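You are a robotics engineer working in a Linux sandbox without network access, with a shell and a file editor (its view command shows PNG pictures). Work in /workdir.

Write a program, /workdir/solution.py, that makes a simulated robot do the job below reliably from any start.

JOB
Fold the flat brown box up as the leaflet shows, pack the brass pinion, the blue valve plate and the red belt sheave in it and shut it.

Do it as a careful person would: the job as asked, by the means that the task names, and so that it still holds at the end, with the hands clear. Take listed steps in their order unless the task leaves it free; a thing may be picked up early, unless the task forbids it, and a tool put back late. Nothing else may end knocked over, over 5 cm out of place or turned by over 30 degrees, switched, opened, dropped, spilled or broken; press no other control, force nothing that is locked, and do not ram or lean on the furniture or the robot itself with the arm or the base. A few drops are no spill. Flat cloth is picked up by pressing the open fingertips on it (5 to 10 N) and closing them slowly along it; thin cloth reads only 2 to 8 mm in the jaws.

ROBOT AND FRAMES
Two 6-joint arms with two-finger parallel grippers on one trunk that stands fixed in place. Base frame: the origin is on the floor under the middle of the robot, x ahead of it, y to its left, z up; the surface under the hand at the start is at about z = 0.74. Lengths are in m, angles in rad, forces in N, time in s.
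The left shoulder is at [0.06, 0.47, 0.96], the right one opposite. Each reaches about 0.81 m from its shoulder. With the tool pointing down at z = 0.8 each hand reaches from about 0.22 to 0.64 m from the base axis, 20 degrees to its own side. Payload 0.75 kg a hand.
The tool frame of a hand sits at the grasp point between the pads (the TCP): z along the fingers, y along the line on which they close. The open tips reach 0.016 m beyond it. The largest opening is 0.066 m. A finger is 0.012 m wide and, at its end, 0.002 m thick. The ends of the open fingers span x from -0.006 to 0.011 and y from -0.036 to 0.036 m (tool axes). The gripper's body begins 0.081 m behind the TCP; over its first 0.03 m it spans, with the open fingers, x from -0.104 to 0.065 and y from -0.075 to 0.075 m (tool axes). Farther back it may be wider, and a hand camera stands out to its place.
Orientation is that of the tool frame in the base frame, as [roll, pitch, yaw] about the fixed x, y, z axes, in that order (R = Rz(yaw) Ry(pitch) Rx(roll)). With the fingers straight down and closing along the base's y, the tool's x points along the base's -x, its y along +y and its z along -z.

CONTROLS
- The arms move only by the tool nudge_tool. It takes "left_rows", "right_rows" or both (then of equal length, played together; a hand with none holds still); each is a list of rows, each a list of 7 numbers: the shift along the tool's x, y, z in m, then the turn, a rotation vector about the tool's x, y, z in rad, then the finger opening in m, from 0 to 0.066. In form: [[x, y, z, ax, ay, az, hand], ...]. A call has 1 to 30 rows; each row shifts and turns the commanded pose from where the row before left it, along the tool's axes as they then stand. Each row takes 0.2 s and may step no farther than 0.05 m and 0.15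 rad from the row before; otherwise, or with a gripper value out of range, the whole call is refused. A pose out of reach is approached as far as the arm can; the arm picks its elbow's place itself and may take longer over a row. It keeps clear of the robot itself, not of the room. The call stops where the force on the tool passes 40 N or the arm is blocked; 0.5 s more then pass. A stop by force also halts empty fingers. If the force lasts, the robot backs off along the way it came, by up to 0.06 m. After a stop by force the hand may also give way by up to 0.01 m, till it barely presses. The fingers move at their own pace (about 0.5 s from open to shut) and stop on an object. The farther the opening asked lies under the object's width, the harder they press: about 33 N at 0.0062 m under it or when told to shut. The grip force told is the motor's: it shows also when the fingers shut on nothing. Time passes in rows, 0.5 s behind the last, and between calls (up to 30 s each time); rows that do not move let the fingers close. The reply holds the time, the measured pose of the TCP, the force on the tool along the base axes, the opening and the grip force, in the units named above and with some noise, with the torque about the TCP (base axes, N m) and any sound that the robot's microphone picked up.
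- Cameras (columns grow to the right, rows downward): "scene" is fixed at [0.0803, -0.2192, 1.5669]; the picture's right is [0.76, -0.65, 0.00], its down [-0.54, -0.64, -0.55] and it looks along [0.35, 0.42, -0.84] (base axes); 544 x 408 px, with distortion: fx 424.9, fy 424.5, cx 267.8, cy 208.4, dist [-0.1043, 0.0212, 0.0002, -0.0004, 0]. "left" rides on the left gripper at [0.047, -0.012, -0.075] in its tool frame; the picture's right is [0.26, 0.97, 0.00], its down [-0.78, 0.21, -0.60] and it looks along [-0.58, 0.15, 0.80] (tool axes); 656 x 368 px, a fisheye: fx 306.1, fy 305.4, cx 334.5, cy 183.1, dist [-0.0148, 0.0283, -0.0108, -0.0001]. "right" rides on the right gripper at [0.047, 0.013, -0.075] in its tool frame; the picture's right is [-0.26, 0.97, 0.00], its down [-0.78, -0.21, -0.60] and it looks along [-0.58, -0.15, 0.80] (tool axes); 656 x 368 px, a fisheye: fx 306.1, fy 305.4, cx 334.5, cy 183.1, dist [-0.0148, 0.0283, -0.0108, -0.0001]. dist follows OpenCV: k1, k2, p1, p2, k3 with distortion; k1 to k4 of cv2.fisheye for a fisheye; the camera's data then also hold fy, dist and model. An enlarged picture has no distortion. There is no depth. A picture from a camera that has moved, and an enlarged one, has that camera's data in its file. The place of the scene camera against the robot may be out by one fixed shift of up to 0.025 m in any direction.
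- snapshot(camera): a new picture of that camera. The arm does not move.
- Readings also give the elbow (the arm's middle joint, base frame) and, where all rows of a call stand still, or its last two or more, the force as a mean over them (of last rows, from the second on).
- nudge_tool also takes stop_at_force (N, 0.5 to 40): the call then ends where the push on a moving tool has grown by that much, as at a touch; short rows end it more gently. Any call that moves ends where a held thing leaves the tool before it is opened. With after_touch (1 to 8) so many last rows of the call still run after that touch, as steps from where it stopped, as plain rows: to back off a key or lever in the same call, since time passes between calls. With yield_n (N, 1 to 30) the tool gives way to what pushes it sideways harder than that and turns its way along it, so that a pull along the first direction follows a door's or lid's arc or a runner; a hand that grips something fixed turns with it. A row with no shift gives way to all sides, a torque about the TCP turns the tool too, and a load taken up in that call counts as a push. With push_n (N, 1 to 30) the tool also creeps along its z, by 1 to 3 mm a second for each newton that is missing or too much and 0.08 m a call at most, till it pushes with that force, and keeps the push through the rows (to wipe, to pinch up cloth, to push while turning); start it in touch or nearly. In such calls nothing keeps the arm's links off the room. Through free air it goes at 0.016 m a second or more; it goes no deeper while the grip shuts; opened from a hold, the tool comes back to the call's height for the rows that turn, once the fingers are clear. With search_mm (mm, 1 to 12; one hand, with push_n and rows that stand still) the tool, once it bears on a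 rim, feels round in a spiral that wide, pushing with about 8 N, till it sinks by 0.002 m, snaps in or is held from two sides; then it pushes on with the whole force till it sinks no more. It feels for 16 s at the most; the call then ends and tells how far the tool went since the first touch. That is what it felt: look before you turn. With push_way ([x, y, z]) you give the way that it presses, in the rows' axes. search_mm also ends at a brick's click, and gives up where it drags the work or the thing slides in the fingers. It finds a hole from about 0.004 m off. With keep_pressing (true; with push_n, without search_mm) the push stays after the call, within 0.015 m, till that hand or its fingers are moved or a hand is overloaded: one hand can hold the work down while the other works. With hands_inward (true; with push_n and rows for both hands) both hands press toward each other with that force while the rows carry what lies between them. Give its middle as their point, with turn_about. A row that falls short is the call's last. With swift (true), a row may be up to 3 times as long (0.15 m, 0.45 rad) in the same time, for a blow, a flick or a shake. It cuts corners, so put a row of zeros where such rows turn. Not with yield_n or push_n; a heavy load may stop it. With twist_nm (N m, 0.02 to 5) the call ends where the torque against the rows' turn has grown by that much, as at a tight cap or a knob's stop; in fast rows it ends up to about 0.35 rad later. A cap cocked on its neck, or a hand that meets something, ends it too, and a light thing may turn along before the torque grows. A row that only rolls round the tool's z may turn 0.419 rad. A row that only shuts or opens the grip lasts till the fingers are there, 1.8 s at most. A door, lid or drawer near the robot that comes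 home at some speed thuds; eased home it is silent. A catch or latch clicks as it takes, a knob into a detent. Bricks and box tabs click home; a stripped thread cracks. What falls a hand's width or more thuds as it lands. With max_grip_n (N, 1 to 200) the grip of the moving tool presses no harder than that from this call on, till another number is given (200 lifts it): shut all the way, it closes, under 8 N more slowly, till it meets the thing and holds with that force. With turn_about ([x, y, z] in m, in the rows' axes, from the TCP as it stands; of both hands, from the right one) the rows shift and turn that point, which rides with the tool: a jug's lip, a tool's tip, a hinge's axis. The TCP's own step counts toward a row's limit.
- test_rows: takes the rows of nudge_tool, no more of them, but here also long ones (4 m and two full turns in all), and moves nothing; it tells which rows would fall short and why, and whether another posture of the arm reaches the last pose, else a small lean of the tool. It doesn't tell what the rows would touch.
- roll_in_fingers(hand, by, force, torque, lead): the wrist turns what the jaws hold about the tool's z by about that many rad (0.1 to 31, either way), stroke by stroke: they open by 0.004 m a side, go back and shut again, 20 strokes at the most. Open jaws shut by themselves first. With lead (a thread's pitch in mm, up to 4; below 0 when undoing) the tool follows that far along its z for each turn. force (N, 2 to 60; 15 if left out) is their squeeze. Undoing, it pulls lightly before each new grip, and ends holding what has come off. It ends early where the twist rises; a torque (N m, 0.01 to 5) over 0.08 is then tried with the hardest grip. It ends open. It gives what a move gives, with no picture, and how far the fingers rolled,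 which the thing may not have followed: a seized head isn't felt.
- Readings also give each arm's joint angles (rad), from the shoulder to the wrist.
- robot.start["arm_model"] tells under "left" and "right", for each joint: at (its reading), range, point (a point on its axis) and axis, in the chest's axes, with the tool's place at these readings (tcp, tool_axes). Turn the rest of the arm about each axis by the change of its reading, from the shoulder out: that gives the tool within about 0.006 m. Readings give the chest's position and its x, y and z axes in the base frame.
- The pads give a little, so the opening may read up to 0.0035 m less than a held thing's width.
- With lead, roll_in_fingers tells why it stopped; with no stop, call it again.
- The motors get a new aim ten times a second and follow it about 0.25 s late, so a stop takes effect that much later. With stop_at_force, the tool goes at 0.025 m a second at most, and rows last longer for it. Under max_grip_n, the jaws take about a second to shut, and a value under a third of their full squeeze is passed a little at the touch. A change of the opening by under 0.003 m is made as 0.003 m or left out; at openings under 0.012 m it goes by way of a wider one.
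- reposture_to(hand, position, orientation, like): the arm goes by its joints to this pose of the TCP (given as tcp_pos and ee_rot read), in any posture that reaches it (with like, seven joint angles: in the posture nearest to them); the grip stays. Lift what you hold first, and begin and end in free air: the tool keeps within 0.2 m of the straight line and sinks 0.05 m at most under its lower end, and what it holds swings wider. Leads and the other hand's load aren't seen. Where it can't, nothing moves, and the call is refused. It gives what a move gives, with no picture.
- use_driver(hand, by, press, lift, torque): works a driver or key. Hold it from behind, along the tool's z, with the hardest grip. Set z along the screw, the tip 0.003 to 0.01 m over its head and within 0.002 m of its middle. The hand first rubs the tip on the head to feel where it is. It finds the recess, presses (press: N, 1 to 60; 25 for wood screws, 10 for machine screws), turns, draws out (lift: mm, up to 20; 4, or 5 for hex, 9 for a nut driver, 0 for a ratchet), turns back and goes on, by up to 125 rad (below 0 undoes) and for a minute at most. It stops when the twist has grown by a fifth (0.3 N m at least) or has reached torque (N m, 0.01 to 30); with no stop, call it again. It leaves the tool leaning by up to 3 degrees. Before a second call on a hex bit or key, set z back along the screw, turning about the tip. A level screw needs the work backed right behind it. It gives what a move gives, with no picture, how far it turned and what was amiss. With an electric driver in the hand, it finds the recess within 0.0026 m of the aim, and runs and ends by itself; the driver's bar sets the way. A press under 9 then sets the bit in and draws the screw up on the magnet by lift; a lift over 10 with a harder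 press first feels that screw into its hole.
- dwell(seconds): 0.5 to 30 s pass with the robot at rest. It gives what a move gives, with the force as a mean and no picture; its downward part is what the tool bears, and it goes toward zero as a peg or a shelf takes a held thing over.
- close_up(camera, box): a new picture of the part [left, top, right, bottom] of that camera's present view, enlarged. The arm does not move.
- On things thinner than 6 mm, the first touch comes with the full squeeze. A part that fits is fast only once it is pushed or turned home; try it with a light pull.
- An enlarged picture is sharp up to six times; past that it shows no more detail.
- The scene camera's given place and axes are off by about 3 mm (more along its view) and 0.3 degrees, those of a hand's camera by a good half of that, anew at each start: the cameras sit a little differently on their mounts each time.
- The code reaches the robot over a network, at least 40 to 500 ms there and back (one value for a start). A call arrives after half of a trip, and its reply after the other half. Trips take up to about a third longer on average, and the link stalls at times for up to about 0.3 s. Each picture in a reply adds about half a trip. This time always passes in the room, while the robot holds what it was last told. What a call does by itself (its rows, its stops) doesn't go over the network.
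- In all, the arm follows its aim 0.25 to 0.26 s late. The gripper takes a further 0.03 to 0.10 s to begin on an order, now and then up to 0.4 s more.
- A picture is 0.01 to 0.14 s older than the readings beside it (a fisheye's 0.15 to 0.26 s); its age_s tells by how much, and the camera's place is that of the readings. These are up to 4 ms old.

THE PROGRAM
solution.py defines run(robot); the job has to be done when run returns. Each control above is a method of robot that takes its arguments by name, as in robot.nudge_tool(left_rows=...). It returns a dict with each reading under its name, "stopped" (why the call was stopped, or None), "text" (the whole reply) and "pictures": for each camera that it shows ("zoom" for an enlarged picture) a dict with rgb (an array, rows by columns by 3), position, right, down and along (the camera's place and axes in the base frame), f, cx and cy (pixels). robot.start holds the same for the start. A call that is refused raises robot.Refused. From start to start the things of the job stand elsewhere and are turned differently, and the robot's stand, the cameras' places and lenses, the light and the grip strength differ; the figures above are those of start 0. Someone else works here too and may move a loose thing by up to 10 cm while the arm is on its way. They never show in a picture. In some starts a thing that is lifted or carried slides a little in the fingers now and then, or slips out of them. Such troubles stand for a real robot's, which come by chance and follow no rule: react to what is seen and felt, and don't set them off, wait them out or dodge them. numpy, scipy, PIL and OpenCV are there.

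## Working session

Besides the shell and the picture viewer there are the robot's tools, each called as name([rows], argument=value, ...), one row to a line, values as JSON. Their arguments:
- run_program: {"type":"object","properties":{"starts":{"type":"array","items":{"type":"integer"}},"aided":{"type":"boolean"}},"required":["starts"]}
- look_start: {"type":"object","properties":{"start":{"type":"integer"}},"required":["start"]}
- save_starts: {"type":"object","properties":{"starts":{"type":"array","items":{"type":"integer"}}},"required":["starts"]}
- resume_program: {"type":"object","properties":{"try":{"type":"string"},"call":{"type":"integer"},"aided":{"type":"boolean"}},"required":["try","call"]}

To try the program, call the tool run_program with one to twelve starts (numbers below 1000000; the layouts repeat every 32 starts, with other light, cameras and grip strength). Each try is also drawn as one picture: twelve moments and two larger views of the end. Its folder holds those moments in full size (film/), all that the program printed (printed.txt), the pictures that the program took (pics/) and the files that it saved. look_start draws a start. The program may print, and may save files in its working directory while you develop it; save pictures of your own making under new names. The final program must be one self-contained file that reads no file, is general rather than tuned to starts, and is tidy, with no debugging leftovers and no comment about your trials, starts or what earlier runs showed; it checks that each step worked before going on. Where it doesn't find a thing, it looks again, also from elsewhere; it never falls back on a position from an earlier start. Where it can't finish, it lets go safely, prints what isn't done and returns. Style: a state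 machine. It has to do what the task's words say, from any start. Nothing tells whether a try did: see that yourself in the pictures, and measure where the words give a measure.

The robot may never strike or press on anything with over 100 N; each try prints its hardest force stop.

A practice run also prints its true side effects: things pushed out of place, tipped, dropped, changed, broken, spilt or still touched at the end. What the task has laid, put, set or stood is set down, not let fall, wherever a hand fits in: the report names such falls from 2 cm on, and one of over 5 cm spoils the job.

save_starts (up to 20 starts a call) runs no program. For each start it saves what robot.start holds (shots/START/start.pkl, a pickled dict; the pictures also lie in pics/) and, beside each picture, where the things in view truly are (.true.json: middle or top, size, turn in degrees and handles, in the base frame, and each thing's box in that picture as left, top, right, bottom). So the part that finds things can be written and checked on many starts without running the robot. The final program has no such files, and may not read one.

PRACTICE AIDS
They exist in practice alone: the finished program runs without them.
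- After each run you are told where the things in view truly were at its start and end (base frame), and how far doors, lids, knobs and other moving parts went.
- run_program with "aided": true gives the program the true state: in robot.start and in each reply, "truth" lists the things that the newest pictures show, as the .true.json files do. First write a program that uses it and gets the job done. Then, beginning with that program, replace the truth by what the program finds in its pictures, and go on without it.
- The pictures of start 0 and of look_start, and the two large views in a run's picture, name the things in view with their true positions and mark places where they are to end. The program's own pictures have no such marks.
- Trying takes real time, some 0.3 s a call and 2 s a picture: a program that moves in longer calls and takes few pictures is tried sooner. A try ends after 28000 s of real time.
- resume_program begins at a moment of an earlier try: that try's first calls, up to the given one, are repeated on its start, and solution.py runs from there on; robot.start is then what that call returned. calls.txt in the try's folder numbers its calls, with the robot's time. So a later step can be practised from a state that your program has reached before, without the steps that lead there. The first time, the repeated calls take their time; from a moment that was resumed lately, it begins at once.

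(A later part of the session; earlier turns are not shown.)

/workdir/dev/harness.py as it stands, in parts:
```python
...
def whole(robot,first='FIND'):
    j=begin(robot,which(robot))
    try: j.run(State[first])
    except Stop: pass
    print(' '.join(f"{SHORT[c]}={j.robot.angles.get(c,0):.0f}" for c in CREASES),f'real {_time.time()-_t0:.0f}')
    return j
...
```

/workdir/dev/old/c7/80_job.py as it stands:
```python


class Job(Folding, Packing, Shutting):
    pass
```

```bash
cd /workdir && ls dev && cat dev/mk && cat dev/final && wc -l dev/[1-8]*.py && cat dev/harness.py
```

```text
10_math.py
20_box.py
30_arm.py
40_sight.py
45_parts.py
50_job.py
60_pack.py
70_lid.py
80_job.py
dbg.py
dry.py
ed.py
final
geo.py
harness.py
leaflet.png
load.py
mk
mont.py
old
out
partset.py
plans.py
relook.py
tabs.py
#!/bin/bash
# dev/mk [state.pkl ...] < experiment
cd /workdir; (cat dev/[1-8]*.py dev/dbg.py dev/harness.py; if [ -n "$1" ]; then echo -n "STATE=["; for f in "$@"; do echo -n "'$(base64 -w0 $f)',"; done; echo "]"; else echo STATE=None; fi; cat -) > solution.py; python3 -m py_compile solution.py
#!/bin/bash
cd /workdir; (cat dev/[1-8]*.py | grep -v '#dev$' | sed 's/self.fits = \[tracker.update(view, calibrating) for view in views\]/for view in views:\n                tracker.update(view, calibrating)/'; printf '\n\ndef run(robot):\n    Job(robot).run()\n') > solution.py; python3 -m py_compile solution.py; wc -l solution.py; python3 -m pyflakes solution.py 2>&1 | head
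   60 dev/10_math.py
  137 dev/20_box.py
  234 dev/30_arm.py
  348 dev/40_sight.py
   65 dev/45_parts.py
  610 dev/50_job.py
  243 dev/60_pack.py
  226 dev/70_lid.py
  106 dev/80_job.py
 2029 total


class Counted:
    angles={}; seen={}; things={}
    def __init__(s, robot, n=0): s._r=robot; s.start=robot.start; s.Refused=robot.Refused; s.n=n
    def __getattr__(s,k):
        f=getattr(s._r,k)
        def g(**kw):
            s.n+=1; r=f(**kw); s.angles.update(true_angles(r)); s.things.update(truth(r))
            if 'flat brown box' in truth(r): s.seen['truth']=r['truth']
            if 'clock' in r: s.seen['clock']=r['clock']
            if r.get('heard'): log('   HEARD',s.n,r['heard'])
            return r
        return g
import builtins, time as _time
VERBOSE=False; STOP=None; _t0=_time.time()
def log(*a):
    with open('log.txt','a') as f: builtins.print(*a,file=f)
    if VERBOSE: builtins.print(*a)
def print(*a,**k):
    with open('log.txt','a') as f: builtins.print('!!',*a,file=f)
    builtins.print(*[str(x)[:170] for x in a])
class Stop(BaseException): pass
def save(job,name):
    job.arms.play()
    r=job.robot; rep=job.arms.reply; job.arms.reply={k:v for k,v in rep.items() if k!='pictures'}
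    def flat(o): return {k:v for k,v in o.__dict__.items() if k not in ('robot','arms','left','right','both','tracker','box','scene','parts','views','picker','table')}
    pickle.dump(dict(n=r.n,parts=[(p.place,p.yaw) for p in job.parts],scene={k:v for k,v in job.scene.picture.items() if k!='rgb'},job=flat(job),table={**flat(job.table),'votes':np.float16(job.table.votes)},arms=flat(job.arms),tracker=flat(job.tracker),box=flat(job.box),angles=dict(r.angles),left={**flat(job.left),'done':tuple(job.left.done)},right={**flat(job.right),'done':tuple(job.right.done)}),open(f'state_{r.n}_{name}.pkl','wb'))
    log(f'## call {r.n} {name} real {_time.time()-_t0:.0f}')
def entered(job,state):
    save(job,state.name)
    if state.name in ('CLEAR','TURN','FAR_SIDE') and job.scene.rgb.any():
        t=job.table; v=job.scene
        im=np.dstack([v.plan(v.rgb[...,c],TABLE,t.CELL) for c in (2,1,0)]).clip(0,200).astype(np.uint8).copy()
        im[t.bare>0,1]+=30; im[t.votes>0.5,1]+=25; px=lambda p: np.int32((p-AREA[0])/t.CELL+0.5)[:,::-1]
        cv2.polylines(im,[px(t.outline[:,0])],True,(0,0,255),1)
        cv2.polylines(im,[px(p.footprint) for p in job.parts if p.place is not None]+[px(job.box.footprint)],True,(255,255,255),1)
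        cv2.imwrite(f't_{state.name}.png',im[::-1,::-1])
    if state.name==STOP: raise Stop
Hands.entered=entered; Hands.note=lambda s,*a: log('  ',*a)
def begin(robot,state=None):
    C=Counted(robot)
    if state:
        import base64; S=pickle.loads(base64.b64decode(state)); C.n=S['n']; C.angles.update(S.get('angles',{}))
        C.start={**S['arms']['reply'],'pictures':{'scene':{**S['scene'],'rgb':np.zeros((408,544,3),np.uint8)}}}
    job=Job(C); JOB[:]=[job]
    if state:
        for k,o in dict(job=job,table=job.table,arms=job.arms,left=job.left,right=job.right,tracker=job.tracker,box=job.box).items(): o.__dict__.update(S[k])
        job.table.votes=np.float32(job.table.votes)
        for a in job.arms.both: a.done=Step(*a.done)
        for p,x in zip(job.parts,S.get('parts',[])): p.place,p.yaw=x
    return job
def which(robot):
    import base64,zlib
    if not isinstance(STATE,list): return STATE
    def d(s):
        r=pickle.loads(base64.b64decode(s))['arms']['reply']
        return sum(np.linalg.norm(np.subtract(r[k],robot.start[k])) for k in ('left_tcp_pos','right_tcp_pos'))+abs(r['clock']-robot.start['clock'])/2000
    return min(STATE,key=d)
def whole(robot,first='FIND'):
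    j=begin(robot,which(robot))
    try: j.run(State[first])
    except Stop: pass
    print(' '.join(f"{SHORT[c]}={j.robot.angles.get(c,0):.0f}" for c in CREASES),f'real {_time.time()-_t0:.0f}')
    return j
def rep(job,tag,*arms):
    log('  ',tag,tdiff(job.arms.reply),*[f"| {a.name[0]} {np.round(job.box.local(a.pose[0])).astype(int)} e{np.round(job.box.axes.T@(a.pose[0]-a.target[0])*1000).astype(int)} F{np.round(job.box.axes.T@a.force).astype(int)} g{a.opening*1000:.1f}".replace('  ',' ').replace('[ ','[') for a in arms])
def zoom(job,name,size=0.13,at=(0,0,20)):
    im=job.overview(job.box.at(*at),size).picture['rgb']; cv2.imwrite(f'z_{job.robot.n:03d}_{name}.png',np.asarray(im)[...,::-1])
def err(job):
    r=job.robot.seen; B=truth(r).get('flat brown box'); b=job.box
    s=f"t={r.get('clock',0):.0f} "
    if B: s+=f"d{np.round((b.origin[:2]-B['centre'][:2])*1000).astype(int)}{np.degrees(b.yaw)-B['yaw']:.0f} @{B['centre'][:2]}{B['yaw']:.0f}"+(f" TILT{B['tilt']}" if B['tilt'] else '')
    else: s+=f"est@{np.round(b.origin[:2],3)}{np.degrees(b.yaw):.0f}"
    for c,a in b.angle.items():
        t=job.robot.angles.get(c,0); was=job.said.get(c,(0,0))
        if abs(a-was[1])>=2 or abs(t-was[0])>=2: s+=f" {SHORT[c]}={t:.0f}/{a:.0f}"+(f"({job.tracker.doubt(c):.0f})" if job.tracker.doubt(c)>2.5 else ''); job.said[c]=t,a
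    return s
_look=Hands.look
def look(self,*a,**k):
    n=self.robot.n; views=_look(self,*a,**k)
    ims=[draw(self.tracker,v) for v in views]; ims=[cv2.resize(i,(int(i.shape[1]*400/i.shape[0]),400),interpolation=cv2.INTER_AREA) for i in ims]
    cv2.imwrite(f'd_{self.robot.n:03d}.jpg',np.hstack(ims)[...,::-1])
    if not isinstance(next(iter(self.__dict__.setdefault('said',{}).values()),()),tuple): self.said={}
    log(f'look {self.robot.n}',self.fits,f'm{self.misfit:.2f}',err(self)); return views
Hands.look=look
def probe(self,tag):
    if PROBE is True or str(tag).split()[0] in PROBE or not any(a.steps for a in self.arms.both):
        self.arms.play(); rep(self,tag,*([a for a in self.arms.both if a.done.force[2]>-24.5 and a.target[0][2]<TABLE+0.19] or self.arms.both))
        if str(tag).split()[0] in ZOOM and not str(tag).split()[-1].isdigit():
            zoom(self,str(tag).replace(' ','_'),0.16,(0,0,60))
            for a in self.arms.both: cv2.imwrite(f'z_{self.robot.n:03d}_{a.name}.png',np.asarray(self.view(a).picture['rgb'])[...,::-1])
Hands.probe=probe; PROBE=[]; ZOOM=[]
_told={}
def tdiff(r):
    B=truth(r).get('flat brown box',{}); now={SHORT[c]:round(a) for c,a in true_angles(r).items()}
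    now={k:v for k,v in now.items() if abs(_told.get(k,0)-v)>=2}
    if B and (B['tilt'] or np.hypot(*np.subtract(B['centre'][:2],_told.get('xy',(0,0))))>0.0025): now['@']=f"{B['centre'][:2]}{B['yaw']:.0f}"+(f"T{B['tilt']}" if B['tilt'] else ''); _told['xy']=B['centre'][:2]
    _told.update(now); return ' '.join(f'{k}={v}' for k,v in now.items())
def halted(self,moving,stop): log('   HALT',stop[:40],[(a.name,np.round(a.force).tolist(),round(a.opening*1000,1)) for a in self.both])
Arms.halted=halted
def found(self,part,near,far):
    T=self.robot.things.get(part.name)
    def f(x): return f"{x[0]:.2f}"+('' if x[1] is None or x[0]<0.5 else f"{np.round((x[1][:2]-T['centre'][:2])*1000).astype(int)}"+('' if part.round else f"{(np.degrees(x[2])-T['yaw']+90)%180-90:.0f}") if T else f"{np.round(x[1][:2],3)}")
    self.__dict__.setdefault('ftxt',[]).append(f"{part.paint} {T['centre'][:2] if T else ''} {f(near)} {f(far)}")
    if part is self.parts[-1]: log('  seen',self.robot.n,' | '.join(self.__dict__.pop('ftxt')))
Hands.found=found
EVERY=False
_take=Arms.take
def take(self,reply):
    _take(self,reply)
    if EVERY: rep(JOB[0],f'call {self.robot.n}',*self.both)
Arms.take=take; JOB=[]
```

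```bash
cd /workdir && mkdir -p dev/old/c16a && cp dev/[1-8]*.py dev/old/c16a/ && dev/mk <<'E'
PROBE=['in','topped','rolled']
def run(robot): whole(robot)
E
cat dev/80_job.py
```

```text
class State(Enum):
    FIND = "find the box"
    CLEAR = "put the parts aside"
    TURN = "turn the blank round"
    PLACE = "slide the box into reach"
    FAR_SIDE = "fold up the far side"
    NEAR_SIDE = "fold up the near side"
    BACK_EARS = "turn in the back ears"
    FRONT_EARS = "turn in the front ears"
    FRONT_WALL = "roll the front wall over the ears"
    BACK_WALL = "raise the back wall"
    PACK = "pack the three parts"
    FAR_WING = "fold the lid's far wing"
    NEAR_WING = "fold the lid's near wing"
    FLAP = "fold the lid's flap"
    SHUT = "shut the lid"
    DONE = "done"


ORDER = list(State)
TRIES = 4
# The creases that a state may leave anywhere when it is broken off
LOOSE = {State.FAR_SIDE: [sweep("far side", 0, 120)],
         State.NEAR_SIDE: [sweep("near side", 0, 120)],
         State.FRONT_WALL: [FRONT_SHAPES],
         State.BACK_WALL: [LID_SHAPES],
         State.PACK: [LID_SHAPES],
         State.FAR_WING: [LID_SHAPES, sweep("far wing", 0, 120)],
         State.NEAR_WING: [LID_SHAPES, sweep("near wing", 0, 120)],
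         State.FLAP: [LID_SHAPES, sweep("flap", 0, 90)],
         State.SHUT: [LID_SHAPES, sweep("flap", 30, 90)]}


class Job(Folding, Packing, Shutting):
    """The state machine. A step that has checked its work leads to the next state; one in trouble is done again."""

    def find_box(self):
        """Finds the blank, then learns the errors of the arms by looking at it from several postures."""
        box, area = self.tracker.search([self.scene], 180, np.inf)
        self.note('area', area)  #dev
        if area < 0.046:
            self.stand_by(self.left, self.right)
            self.arms.play()
            box, area = self.tracker.search([self.view(arm) for arm in (None, *self.arms.both)], 180, np.inf)
        if area < 0.029:
            raise Trouble("the box is not to be seen")
        self.tracker.box = box
        self.tracker.loosen(30, 4)
        views = [self.scene]
        for lean, spin, height in ((0, 0, 0.20), (40, -80, 0.10), (15, 80, 0.12), (45, 20, 0.09)):
            for arm in self.arms.both:
                axes = rz(-arm.side * (1.0 + lean / 80)) @ ry(-np.radians(lean)) @ DOWN @ rz(np.radians(spin))
                arm.swing(np.array([0.38, 0.08 + 0.14 * arm.side, TABLE + height]), axes)
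            views += self.look(0, 0, calibrating=True)
        for view in views:
            view.correct(self.tracker.mount[view.camera])
        self.table.add(views)

    def step(self, state):
        return {State.FIND: self.find_box,
                State.CLEAR: self.clear_ground,
                State.TURN: self.turn_round,
                State.PLACE: partial(self.line_up, 0.385, 0.09),
                State.FAR_SIDE: partial(self.fold_side, 1),
                State.NEAR_SIDE: partial(self.fold_side, -1),
                State.BACK_EARS: partial(self.fold_ears, "back"),
                State.FRONT_EARS: partial(self.fold_ears, "front"),
                State.FRONT_WALL: self.fold_front,
                State.BACK_WALL: self.raise_back,
                State.PACK: self.pack_all,
                State.FAR_WING: partial(self.fold_wing, 1),
                State.NEAR_WING: partial(self.fold_wing, -1),
                State.FLAP: self.fold_flap,
                State.SHUT: self.shut_lid}[state]

    def let_go(self, folds):
        """Takes both hands off the work and looks at it afresh."""
        for escape in (0, 0.015, 0.03, 0.03):
            with suppress(Trouble, self.robot.Refused):
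                for arm in self.arms.both:
                    arm.steps = []
                    self.arms.untwist(arm)
                    tip, opening = arm.target[0], arm.opening + 0.014 * (arm.opening > 0.002)
                    arm.line(tip + escape * unit(arm.home - tip), opening=opening, pace=0.04)
                    arm.line(force=np.zeros(3), rows=3)
                self.stand_by(self.left, self.right)
                self.look(20, 5, folds)
                return

    def run(self, state=State.FIND):
        troubles = Counter()
        while state is not State.DONE and troubles[state] < TRIES:
            self.entered(state)  #dev
            try:
                self.step(state)()
                state = ORDER[ORDER.index(state) + 1]
            except (Trouble, self.robot.Refused) as trouble:
                print(f"Trying to {state.value}: {trouble}")
                troubles[state] += 1
                self.let_go(LOOSE.get(state, ()))
                if isinstance(trouble, Undone) and troubles[state] < TRIES:
                    state = trouble.state
        left = [later.value for later in ORDER[ORDER.index(state):-1]]
        print("Not done: " + ", ".join(left) if left else "The box is folded, packed and shut.")
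```

run_program(starts=[173,174,175,176,177,178,179,180,182,183,184,187], aided=true)

```text
start 173: the program ran to its end; ended at 762 s after 307 calls; force stops 0; side effects: none; picture: runs/132_start173/film.png
truly, at the start (base frame, m): flat brown box middle [0.353, 0.12, 0.741], turned 12.0 degrees; brass pinion middle [0.529, -0.104, 0.749], turned 52.0 degrees; flat brown box inside top [0.352, 0.122, 0.743], turned 12.0 degrees; blue valve plate middle [0.278, -0.16, 0.749], turned 146.0 degrees; red belt sheave middle [0.378, -0.175, 0.749], turned 25.0 degrees; flat brown box inner wall middle [0.384, -0.027, 0.741], turned to 0.0 degrees (shut 90.0, open 0.0); flat brown box wall top middle [0.379, -0.002, 0.741], turned to -0.0 degrees (shut 90.0, open 0.0); flat brown box front wall middle [0.373, 0.023, 0.741], turned to -0.0 degrees (shut 90.0, open 0.0); flat brown box left front ear middle [0.262, -0.003, 0.741], turned to -0.0 degrees (shut 90.0, open 0.0); flat brown box back wall middle [0.332, 0.217, 0.741], turned to -0.0 degrees (shut 90.0, open 0.0); flat brown box right front ear middle [0.485, 0.044, 0.741], turned to -0.0 degrees (shut 90.0, open 0.0); flat brown box left side middle [0.241, 0.096, 0.741], turned to 0.0 degrees (shut 90.0, open 0.0); flat brown box left back ear middle [0.221, 0.193, 0.741], turned to 0.0 degrees (shut 90.0, open 0.0); flat brown box right side middle [0.464, 0.144, 0.741], turned to 0.0 degrees (shut 90.0, open 0.0); flat brown box right back ear middle [0.443, 0.24, 0.741], turned to 0.0 degrees (shut 90.0, open 0.0); flat brown box lid middle [0.312, 0.309, 0.741], turned to 0.0 degrees (shut 90.0, open 0.0)
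truly, at the end (base frame, m): flat brown box wall top middle [0.395, -0.088, 0.786], turned to 91.0 degrees (shut 90.0, open 0.0); flat brown box front wall middle [0.395, -0.092, 0.764], turned to 89.3 degrees (shut 90.0, open 0.0); flat brown box inner wall middle [0.395, -0.085, 0.764], turned to 88.1 degrees (shut 90.0, open 0.0); flat brown box lid flap middle [0.395, -0.08, 0.766], turned to 85.9 degrees (shut 90.0, open 0.0); flat brown box lid middle [0.395, -0.008, 0.785], turned to 93.7 degrees (shut 90.0, open 0.0); flat brown box left lid wing middle [0.31, -0.01, 0.768], turned to 96.4 degrees (shut 90.0, open 0.0); flat brown box left side middle [0.304, -0.014, 0.764], turned to 89.5 degrees (shut 90.0, open 0.0); flat brown box right side middle [0.487, -0.016, 0.764], turned to 89.3 degrees (shut 90.0, open 0.0); flat brown box back wall middle [0.396, 0.063, 0.764], turned to 87.4 degrees (shut 90.0, open 0.0); leaflet middle [0.768, 0.217, 0.873], turned -82.0 degrees
truly, parts that move: flat brown box inner wall turns from 90 (shut) to 0 (open) degrees: 0 at the start, 0 to 108.1 on the way, 88.1 at the end; flat brown box wall top turns from 90 (shut) to 0 (open) degrees: -0 at the start, -0.1 to 97.8 on the way, 91 at the end; flat brown box front wall turns from 90 (shut) to 0 (open) degrees: -0 at the start, -0 to 89.8 on the way, 89.3 at the end; flat brown box left front ear turns from 90 (shut) to 0 (open) degrees: -0 at the start, -33.2 to 132.8 on the way, 89.6 at the end; flat brown box back wall turns from 90 (shut) to 0 (open) degrees: -0 at the start, -0.1 to 90.5 on the way, 87.4 at the end; flat brown box right front ear turns from 90 (shut) to 0 (open) degrees: -0 at the start, -28.1 to 135.1 on the way, 89.6 at the end; flat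 brown box left side turns from 90 (shut) to 0 (open) degrees: 0 at the start, 0 to 147.9 on the way, 89.5 at the end; flat brown box left back ear turns from 90 (shut) to 0 (open) degrees: 0 at the start, -33.1 to 139.4 on the way, 89.4 at the end
Carrying the blue valve plate: a move was cut short: stopped in row 7 (right hand): the held thing left the tool; the commanded pose is now the measured one
The box is folded, packed and shut.
fS=89 nS=90 fFE=90 nFE=90 fBE=90 nBE=89 FW=89 WT=91 IW=88 BW=87 L=94 fW=96 nW=96 FL=86 real 1002

start 174: the program ran to its end; ended at 635 s after 295 calls; force stops 0; side effects: none; picture: runs/132_start174/film.png
truly, at the start (base frame, m): flat brown box middle [0.419, 0.017, 0.741], turned -7.0 degrees; brass pinion middle [0.292, -0.276, 0.749], turned -168.0 degrees; flat brown box inside top [0.419, 0.019, 0.743], turned -7.0 degrees; blue valve plate middle [0.323, -0.189, 0.749], turned 29.0 degrees; red belt sheave middle [0.601, -0.138, 0.749], turned -168.0 degrees; flat brown box left back ear middle [0.319, 0.13, 0.741], turned to 0.0 degrees (shut 90.0, open 0.0); flat brown box left side middle [0.306, 0.032, 0.741], turned to 0.0 degrees (shut 90.0, open 0.0); flat brown box back wall middle [0.432, 0.116, 0.741], turned to -0.0 degrees (shut 90.0, open 0.0); flat brown box left lid wing middle [0.341, 0.225, 0.741], turned to 0.0 degrees (shut 90.0, open 0.0); flat brown box lid middle [0.444, 0.209, 0.741], turned to 0.0 degrees (shut 90.0, open 0.0); flat brown box inner wall middle [0.399, -0.132, 0.741], turned to 0.0 degrees (shut 90.0, open 0.0); flat brown box left front ear middle [0.292, -0.069, 0.741], turned to -0.0 degrees (shut 90.0, open 0.0); flat brown box front wall middle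 [0.406, -0.081, 0.741], turned to -0.0 degrees (shut 90.0, open 0.0); flat brown box wall top middle [0.402, -0.107, 0.741], turned to -0.0 degrees (shut 90.0, open 0.0); flat brown box right back ear middle [0.545, 0.1, 0.741], turned to 0.0 degrees (shut 90.0, open 0.0); flat brown box right side middle [0.532, 0.002, 0.741], turned to 0.0 degrees (shut 90.0, open 0.0)
truly, at the end (base frame, m): flat brown box middle [0.401, -0.02, 0.741], turned -1.0 degrees; flat brown box wall top middle [0.4, -0.093, 0.787], turned to 90.1 degrees (shut 90.0, open 0.0); flat brown box front wall middle [0.4, -0.096, 0.764], turned to 89.3 degrees (shut 90.0, open 0.0); flat brown box inner wall middle [0.4, -0.089, 0.764], turned to 89.0 degrees (shut 90.0, open 0.0); flat brown box lid flap middle [0.4, -0.085, 0.767], turned to 86.3 degrees (shut 90.0, open 0.0); flat brown box lid middle [0.401, -0.013, 0.786], turned to 93.2 degrees (shut 90.0, open 0.0); flat brown box left lid wing middle [0.316, -0.014, 0.769], turned to 94.7 degrees (shut 90.0, open 0.0); flat brown box left side middle [0.31, -0.018, 0.764], turned to 89.7 degrees (shut 90.0, open 0.0); flat brown box right side middle [0.493, -0.021, 0.764], turned to 89.5 degrees (shut 90.0, open 0.0); flat brown box back wall middle [0.403, 0.058, 0.764], turned to 87.2 degrees (shut 90.0, open 0.0); flat brown box left back ear middle [0.336, 0.055, 0.764], turned to 89.4 degrees (shut 90.0, open 0.0); leaflet middle [0.74, 0.137, 0.873], turned -74.0 degrees
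truly, parts that move: flat brown box left back ear turns from 90 (shut) to 0 (open) degrees: 0 at the start, -35.1 to 140.6 on the way, 89.4 at the end; flat brown box left side turns from 90 (shut) to 0 (open) degrees: 0 at the start, 0 to 148.4 on the way, 89.7 at the end; flat brown box back wall turns from 90 (shut) to 0 (open) degrees: -0 at the start, -0.2 to 90.5 on the way, 87.2 at the end; flat brown box left lid wing turns from 90 (shut) to 0 (open) degrees: 0 at the start, 0 to 166 on the way, 94.7 at the end; flat brown box lid turns from 90 (shut) to 0 (open) degrees: 0 at the start, -0.1 to 93.2 on the way, 93.2 at the end; flat brown box inner wall turns from 90 (shut) to 0 (open) degrees: 0 at the start, 0 to 107.8 on the way, 89 at the end; flat brown box left front ear turns from 90 (shut) to 0 (open) degrees: -0 at the start, -35.1 to 139.8 on the way, 89.6 at the end; flat brown box front wall turns from 90 (shut) to 0 (open) degrees: -0 at the start, -0 to 90.7 on the way, 89.3 at the end
The box is folded, packed and shut.
fS=90 nS=90 fFE=90 nFE=90 fBE=89 nBE=89 FW=89 WT=90 IW=89 BW=87 L=93 fW=94 nW=95 FL=86 real 870

start 175: the program ran to its end; ended at 590 s after 307 calls; force stops 0; side effects: none; picture: runs/132_start175/film.png
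truly, at the start (base frame, m): flat brown box middle [0.432, 0.074, 0.741], turned -27.0 degrees; brass pinion middle [0.322, -0.188, 0.749], turned -113.0 degrees; flat brown box inside top [0.433, 0.076, 0.743], turned -27.0 degrees; blue valve plate middle [0.275, -0.271, 0.749], turned -174.0 degrees; red belt sheave middle [0.425, -0.275, 0.749], turned 143.0 degrees; flat brown box left side middle [0.331, 0.127, 0.741], turned to 0.0 degrees (shut 90.0, open 0.0); flat brown box left front ear middle [0.284, 0.037, 0.741], turned to -0.0 degrees (shut 90.0, open 0.0); flat brown box front wall middle [0.386, -0.014, 0.741], turned to -0.0 degrees (shut 90.0, open 0.0); flat brown box wall top middle [0.374, -0.037, 0.741], turned to -0.0 degrees (shut 90.0, open 0.0); flat brown box inner wall middle [0.363, -0.059, 0.741], turned to 0.0 degrees (shut 90.0, open 0.0); flat brown box left back ear middle [0.377, 0.214, 0.741], turned to 0.0 degrees (shut 90.0, open 0.0); flat brown box back wall middle [0.478, 0.162, 0.741], turned to -0.0 degrees (shut 90.0, open 0.0); flat brown box right front ear middle [0.486, -0.069, 0.741], turned to -0.0 degrees (shut 90.0, open 0.0); flat brown box right side middle [0.533, 0.022, 0.741], turned to 0.0 degrees (shut 90.0, open 0.0); flat brown box right back ear middle [0.579, 0.109, 0.741], turned to 0.0 degrees (shut 90.0, open 0.0); flat brown box left lid wing middle [0.43, 0.296, 0.741], turned to 0.0 degrees (shut 90.0, open 0.0)
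truly, at the end (base frame, m): flat brown box wall top middle [0.4, -0.087, 0.786], turned to 91.1 degrees (shut 90.0, open 0.0); flat brown box front wall middle [0.4, -0.09, 0.764], turned to 89.4 degrees (shut 90.0, open 0.0); flat brown box inner wall middle [0.4, -0.083, 0.764], turned to 88.0 degrees (shut 90.0, open 0.0); flat brown box lid flap middle [0.4, -0.078, 0.766], turned to 85.8 degrees (shut 90.0, open 0.0); flat brown box lid middle [0.401, -0.006, 0.785], turned to 93.7 degrees (shut 90.0, open 0.0); flat brown box left side middle [0.31, -0.012, 0.764], turned to 89.3 degrees (shut 90.0, open 0.0); flat brown box right side middle [0.492, -0.015, 0.764], turned to 91.5 degrees (shut 90.0, open 0.0); flat brown box back wall middle [0.403, 0.064, 0.764], turned to 87.3 degrees (shut 90.0, open 0.0)
truly, parts that move: flat brown box left side turns from 90 (shut) to 0 (open) degrees: 0 at the start, 0 to 148.3 on the way, 89.3 at the end; flat brown box left front ear turns from 90 (shut) to 0 (open) degrees: -0 at the start, -33.8 to 134.2 on the way, 89.6 at the end; flat brown box front wall turns from 90 (shut) to 0 (open) degrees: -0 at the start, -0 to 90.9 on the way, 89.4 at the end; flat brown box wall top turns from 90 (shut) to 0 (open) degrees: -0 at the start, -0.1 to 98 on the way, 91.1 at the end; flat brown box inner wall turns from 90 (shut) to 0 (open) degrees: 0 at the start, 0 to 107.3 on the way, 88 at the end; flat brown box left back ear turns from 90 (shut) to 0 (open) degrees: 0 at the start, -33.8 to 134.4 on the way, 89.4 at the end; flat brown box back wall turns from 90 (shut) to 0 (open) degrees: -0 at the start, -0.1 to 90.6 on the way, 87.3 at the end; flat brown box right front ear turns from 90 (shut) to 0 (open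) degrees: -0 at the start, -33.8 to 134.3 on the way, 89.6 at the end
The box is folded, packed and shut.
fS=92 nS=89 fFE=90 nFE=90 fBE=90 nBE=89 FW=89 WT=91 IW=88 BW=87 L=94 fW=94 nW=93 FL=86 real 834

start 176: the program ran to its end; ended at 655 s after 304 calls; force stops 0; side effects: none; picture: runs/132_start176/film.png
truly, at the start (base frame, m): flat brown box middle [0.34, 0.076, 0.741], turned -7.0 degrees; brass pinion middle [0.262, -0.119, 0.749], turned -23.0 degrees; flat brown box inside top [0.34, 0.077, 0.743], turned -7.0 degrees; blue valve plate middle [0.597, -0.048, 0.749], turned -10.0 degrees; red belt sheave middle [0.447, -0.126, 0.749], turned 150.0 degrees; flat brown box inner wall middle [0.321, -0.074, 0.741], turned to 0.0 degrees (shut 90.0, open 0.0); flat brown box left side middle [0.227, 0.09, 0.741], turned to 0.0 degrees (shut 90.0, open 0.0); flat brown box wall top middle [0.324, -0.049, 0.741], turned to -0.0 degrees (shut 90.0, open 0.0); flat brown box left back ear middle [0.239, 0.188, 0.741], turned to 0.0 degrees (shut 90.0, open 0.0); flat brown box front wall middle [0.327, -0.023, 0.741], turned to -0.0 degrees (shut 90.0, open 0.0); flat brown box back wall middle [0.352, 0.174, 0.741], turned to -0.0 degrees (shut 90.0, open 0.0); flat brown box left front ear middle [0.214, -0.011, 0.741], turned to -0.0 degrees (shut 90.0, open 0.0); flat brown box right front ear middle [0.44, -0.04, 0.741], turned to -0.0 degrees (shut 90.0, open 0.0); flat brown box right side middle [0.453, 0.061, 0.741], turned to 0.0 degrees (shut 90.0, open 0.0); flat brown box left lid wing middle [0.261, 0.283, 0.741], turned to 0.0 degrees (shut 90.0, open 0.0); flat brown box lid middle [0.364, 0.267, 0.741], turned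 to 0.0 degrees (shut 90.0, open 0.0)
truly, at the end (base frame, m): flat brown box wall top middle [0.393, -0.089, 0.787], turned to 86.9 degrees (shut 90.0, open 0.0); flat brown box front wall middle [0.393, -0.093, 0.764], turned to 89.3 degrees (shut 90.0, open 0.0); flat brown box lid flap middle [0.393, -0.082, 0.768], turned to 88.6 degrees (shut 90.0, open 0.0); flat brown box inner wall middle [0.393, -0.085, 0.765], turned to 92.2 degrees (shut 90.0, open 0.0); flat brown box lid middle [0.394, -0.01, 0.786], turned to 91.3 degrees (shut 90.0, open 0.0); flat brown box left lid wing middle [0.308, -0.012, 0.769], turned to 95.1 degrees (shut 90.0, open 0.0); flat brown box left side middle [0.302, -0.015, 0.764], turned to 89.1 degrees (shut 90.0, open 0.0); flat brown box right side middle [0.486, -0.016, 0.764], turned to 89.1 degrees (shut 90.0, open 0.0); flat brown box back wall middle [0.394, 0.061, 0.764], turned to 88.7 degrees (shut 90.0, open 0.0); flat brown box left back ear middle [0.328, 0.058, 0.764], turned to 89.5 degrees (shut 90.0, open 0.0); leaflet middle [0.723, 0.226, 0.873], turned -97.0 degrees
truly, parts that move: flat brown box inner wall turns from 90 (shut) to 0 (open) degrees: 0 at the start, 0 to 103.3 on the way, 92.2 at the end; flat brown box left side turns from 90 (shut) to 0 (open) degrees: 0 at the start, 0 to 147.9 on the way, 89.1 at the end; flat brown box wall top turns from 90 (shut) to 0 (open) degrees: -0 at the start, -0.1 to 98.1 on the way, 86.9 at the end; flat brown box left back ear turns from 90 (shut) to 0 (open) degrees: 0 at the start, -33.3 to 137.4 on the way, 89.5 at the end; flat brown box front wall turns from 90 (shut) to 0 (open) degrees: -0 at the start, -0 to 90.6 on the way, 89.3 at the end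; flat brown box back wall turns from 90 (shut) to 0 (open) degrees: -0 at the start, -0.5 to 90.6 on the way, 88.7 at the end; flat brown box left front ear turns from 90 (shut) to 0 (open) degrees: -0 at the start, -33.3 to 133.7 on the way, 89.6 at the end; flat brown box right front ear turns from 90 (shut) to 0 (open) degrees: -0 at the start, -37.7 to 134.6 on the way, 89.6 at the end
The box is folded, packed and shut.
fS=89 nS=89 fFE=90 nFE=90 fBE=89 nBE=90 FW=89 WT=87 IW=92 BW=89 L=91 fW=96 nW=95 FL=89 real 886

start 177: the program ran to its end; ended at 765 s after 306 calls; force stops 0; side effects: none; picture: runs/132_start177/film.png
truly, at the start (base frame, m): flat brown box middle [0.374, 0.182, 0.741], turned 10.0 degrees; brass pinion middle [0.337, -0.101, 0.749], turned 7.0 degrees; flat brown box inside top [0.374, 0.184, 0.743], turned 10.0 degrees; blue valve plate middle [0.471, -0.109, 0.749], turned -64.0 degrees; red belt sheave middle [0.348, -0.195, 0.749], turned 54.0 degrees; flat brown box front wall middle [0.391, 0.085, 0.741], turned to -0.0 degrees (shut 90.0, open 0.0); flat brown box left side middle [0.261, 0.163, 0.741], turned to 0.0 degrees (shut 90.0, open 0.0); flat brown box left front ear middle [0.279, 0.063, 0.741], turned to -0.0 degrees (shut 90.0, open 0.0); flat brown box wall top middle [0.395, 0.059, 0.741], turned to -0.0 degrees (shut 90.0, open 0.0); flat brown box inner wall middle [0.4, 0.034, 0.741], turned to 0.0 degrees (shut 90.0, open 0.0); flat brown box back wall middle [0.357, 0.28, 0.741], turned to -0.0 degrees (shut 90.0, open 0.0); flat brown box left back ear middle [0.245, 0.26, 0.741], turned to 0.0 degrees (shut 90.0, open 0.0); flat brown box right side middle [0.487, 0.202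, 0.741], turned to 0.0 degrees (shut 90.0, open 0.0); flat brown box right front ear middle [0.504, 0.101, 0.741], turned to -0.0 degrees (shut 90.0, open 0.0); flat brown box right back ear middle [0.47, 0.299, 0.741], turned to 0.0 degrees (shut 90.0, open 0.0); flat brown box lid middle [0.341, 0.373, 0.741], turned to 0.0 degrees (shut 90.0, open 0.0)
truly, at the end (base frame, m): flat brown box wall top middle [0.392, -0.091, 0.786], turned to 92.3 degrees (shut 90.0, open 0.0); flat brown box front wall middle [0.392, -0.095, 0.764], turned to 89.4 degrees (shut 90.0, open 0.0); flat brown box inner wall middle [0.392, -0.088, 0.764], turned to 86.8 degrees (shut 90.0, open 0.0); flat brown box lid flap middle [0.392, -0.083, 0.766], turned to 86.0 degrees (shut 90.0, open 0.0); flat brown box lid middle [0.393, -0.011, 0.785], turned to 93.5 degrees (shut 90.0, open 0.0); flat brown box left side middle [0.302, -0.017, 0.764], turned to 91.2 degrees (shut 90.0, open 0.0); flat brown box right lid wing middle [0.478, -0.015, 0.768], turned to 96.6 degrees (shut 90.0, open 0.0); flat brown box right side middle [0.484, -0.019, 0.764], turned to 91.2 degrees (shut 90.0, open 0.0); flat brown box back wall middle [0.394, 0.06, 0.764], turned to 87.4 degrees (shut 90.0, open 0.0); leaflet middle [0.716, 0.249, 0.873], turned -70.0 degrees
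truly, parts that move: flat brown box front wall turns from 90 (shut) to 0 (open) degrees: -0 at the start, -0 to 90.8 on the way, 89.4 at the end; flat brown box left side turns from 90 (shut) to 0 (open) degrees: 0 at the start, 0 to 151.8 on the way, 91.2 at the end; flat brown box left front ear turns from 90 (shut) to 0 (open) degrees: -0 at the start, -48 to 139.8 on the way, 89.6 at the end; flat brown box wall top turns from 90 (shut) to 0 (open) degrees: -0 at the start, -0.1 to 98.5 on the way, 92.3 at the end; flat brown box inner wall turns from 90 (shut) to 0 (open) degrees: 0 at the start, -0.2 to 99.7 on the way, 86.8 at the end; flat brown box back wall turns from 90 (shut) to 0 (open) degrees: -0 at the start, -0.2 to 90.6 on the way, 87.4 at the end; flat brown box left back ear turns from 90 (shut) to 0 (open) degrees: 0 at the start, -48 to 142.5 on the way, 90.9 at the end; flat brown box right side turns from 90 (shut) to 0 (open) degrees: 0 at the start, 0 to 152.6 on the way, 91.2 at the end
The box is folded, packed and shut.
fS=91 nS=91 fFE=90 nFE=90 fBE=93 nBE=91 FW=89 WT=92 IW=87 BW=87 L=94 fW=97 nW=95 FL=86 real 978

start 178: the program ran to its end; ended at 781 s after 311 calls; force stops 0; side effects: none; picture: runs/132_start178/film.png
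truly, at the start (base frame, m): flat brown box middle [0.481, 0.188, 0.741], turned -6.0 degrees; brass pinion middle [0.546, -0.025, 0.749], turned -138.0 degrees; flat brown box inside top [0.482, 0.19, 0.743], turned -6.0 degrees; blue valve plate middle [0.349, -0.235, 0.749], turned -127.0 degrees; red belt sheave middle [0.471, -0.199, 0.749], turned 176.0 degrees; flat brown box inner wall middle [0.465, 0.038, 0.741], turned to 0.0 degrees (shut 90.0, open 0.0); flat brown box left side middle [0.368, 0.2, 0.741], turned to 0.0 degrees (shut 90.0, open 0.0); flat brown box left front ear middle [0.357, 0.099, 0.741], turned to -0.0 degrees (shut 90.0, open 0.0); flat brown box wall top middle [0.468, 0.064, 0.741], turned to -0.0 degrees (shut 90.0, open 0.0); flat brown box left back ear middle [0.379, 0.298, 0.741], turned to 0.0 degrees (shut 90.0, open 0.0); flat brown box front wall middle [0.471, 0.089, 0.741], turned to -0.0 degrees (shut 90.0, open 0.0); flat brown box back wall middle [0.492, 0.287, 0.741], turned to -0.0 degrees (shut 90.0, open 0.0); flat brown box right front ear middle [0.584, 0.075, 0.741], turned to -0.0 degrees (shut 90.0, open 0.0); flat brown box left lid wing middle [0.399, 0.394, 0.741], turned to 0.0 degrees (shut 90.0, open 0.0); flat brown box right side middle [0.595, 0.176, 0.741], turned to 0.0 degrees (shut 90.0, open 0.0); flat brown box lid middle [0.502, 0.38, 0.741], turned to 0.0 degrees (shut 90.0, open 0.0)
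truly, at the end (base frame, m): flat brown box middle [0.4, -0.019, 0.741], turned 0.0 degrees; flat brown box wall top middle [0.4, -0.093, 0.787], turned to 85.6 degrees (shut 90.0, open 0.0); flat brown box front wall middle [0.4, -0.096, 0.764], turned to 89.4 degrees (shut 90.0, open 0.0); flat brown box lid flap middle [0.4, -0.084, 0.77], turned to 87.3 degrees (shut 90.0, open 0.0); flat brown box inner wall middle [0.4, -0.089, 0.765], turned to 93.5 degrees (shut 90.0, open 0.0); flat brown box left front ear middle [0.336, -0.092, 0.764], turned to 89.6 degrees (shut 90.0, open 0.0); flat brown box lid middle [0.4, -0.012, 0.787], turned to 92.1 degrees (shut 90.0, open 0.0); flat brown box left lid wing middle [0.314, -0.015, 0.77], turned to 94.8 degrees (shut 90.0, open 0.0); flat brown box left side middle [0.308, -0.019, 0.764], turned to 89.0 degrees (shut 90.0, open 0.0); flat brown box right side middle [0.491, -0.02, 0.764], turned to 91.0 degrees (shut 90.0, open 0.0); flat brown box back wall middle [0.4, 0.059, 0.764], turned to 87.3 degrees (shut 90.0, open 0.0); leaflet middle [0.732, 0.162, 0.873], turned -99.0 degrees
truly, parts that move: flat brown box inner wall turns from 90 (shut) to 0 (open) degrees: 0 at the start, -0.5 to 100.2 on the way, 93.5 at the end; flat brown box left side turns from 90 (shut) to 0 (open) degrees: 0 at the start, 0 to 148.7 on the way, 89 at the end; flat brown box left front ear turns from 90 (shut) to 0 (open) degrees: -0 at the start, -36 to 133 on the way, 89.6 at the end; flat brown box wall top turns from 90 (shut) to 0 (open) degrees: -0 at the start, -0.1 to 97.5 on the way, 85.6 at the end; flat brown box left back ear turns from 90 (shut) to 0 (open) degrees: 0 at the start, -35.9 to 138.4 on the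 way, 89.3 at the end; flat brown box front wall turns from 90 (shut) to 0 (open) degrees: -0 at the start, -0 to 89.6 on the way, 89.4 at the end; flat brown box back wall turns from 90 (shut) to 0 (open) degrees: -0 at the start, -0.1 to 90.6 on the way, 87.3 at the end; flat brown box right front ear turns from 90 (shut) to 0 (open) degrees: -0 at the start, -34.1 to 134.8 on the way, 89.6 at the end
The box is folded, packed and shut.
fS=91 nS=89 fFE=90 nFE=90 fBE=93 nBE=89 FW=89 WT=86 IW=94 BW=87 L=92 fW=94 nW=95 FL=87 real 1015

start 179: the program ran to its end; ended at 656 s after 310 calls; force stops 0; side effects: none; picture: runs/132_start179/film.png
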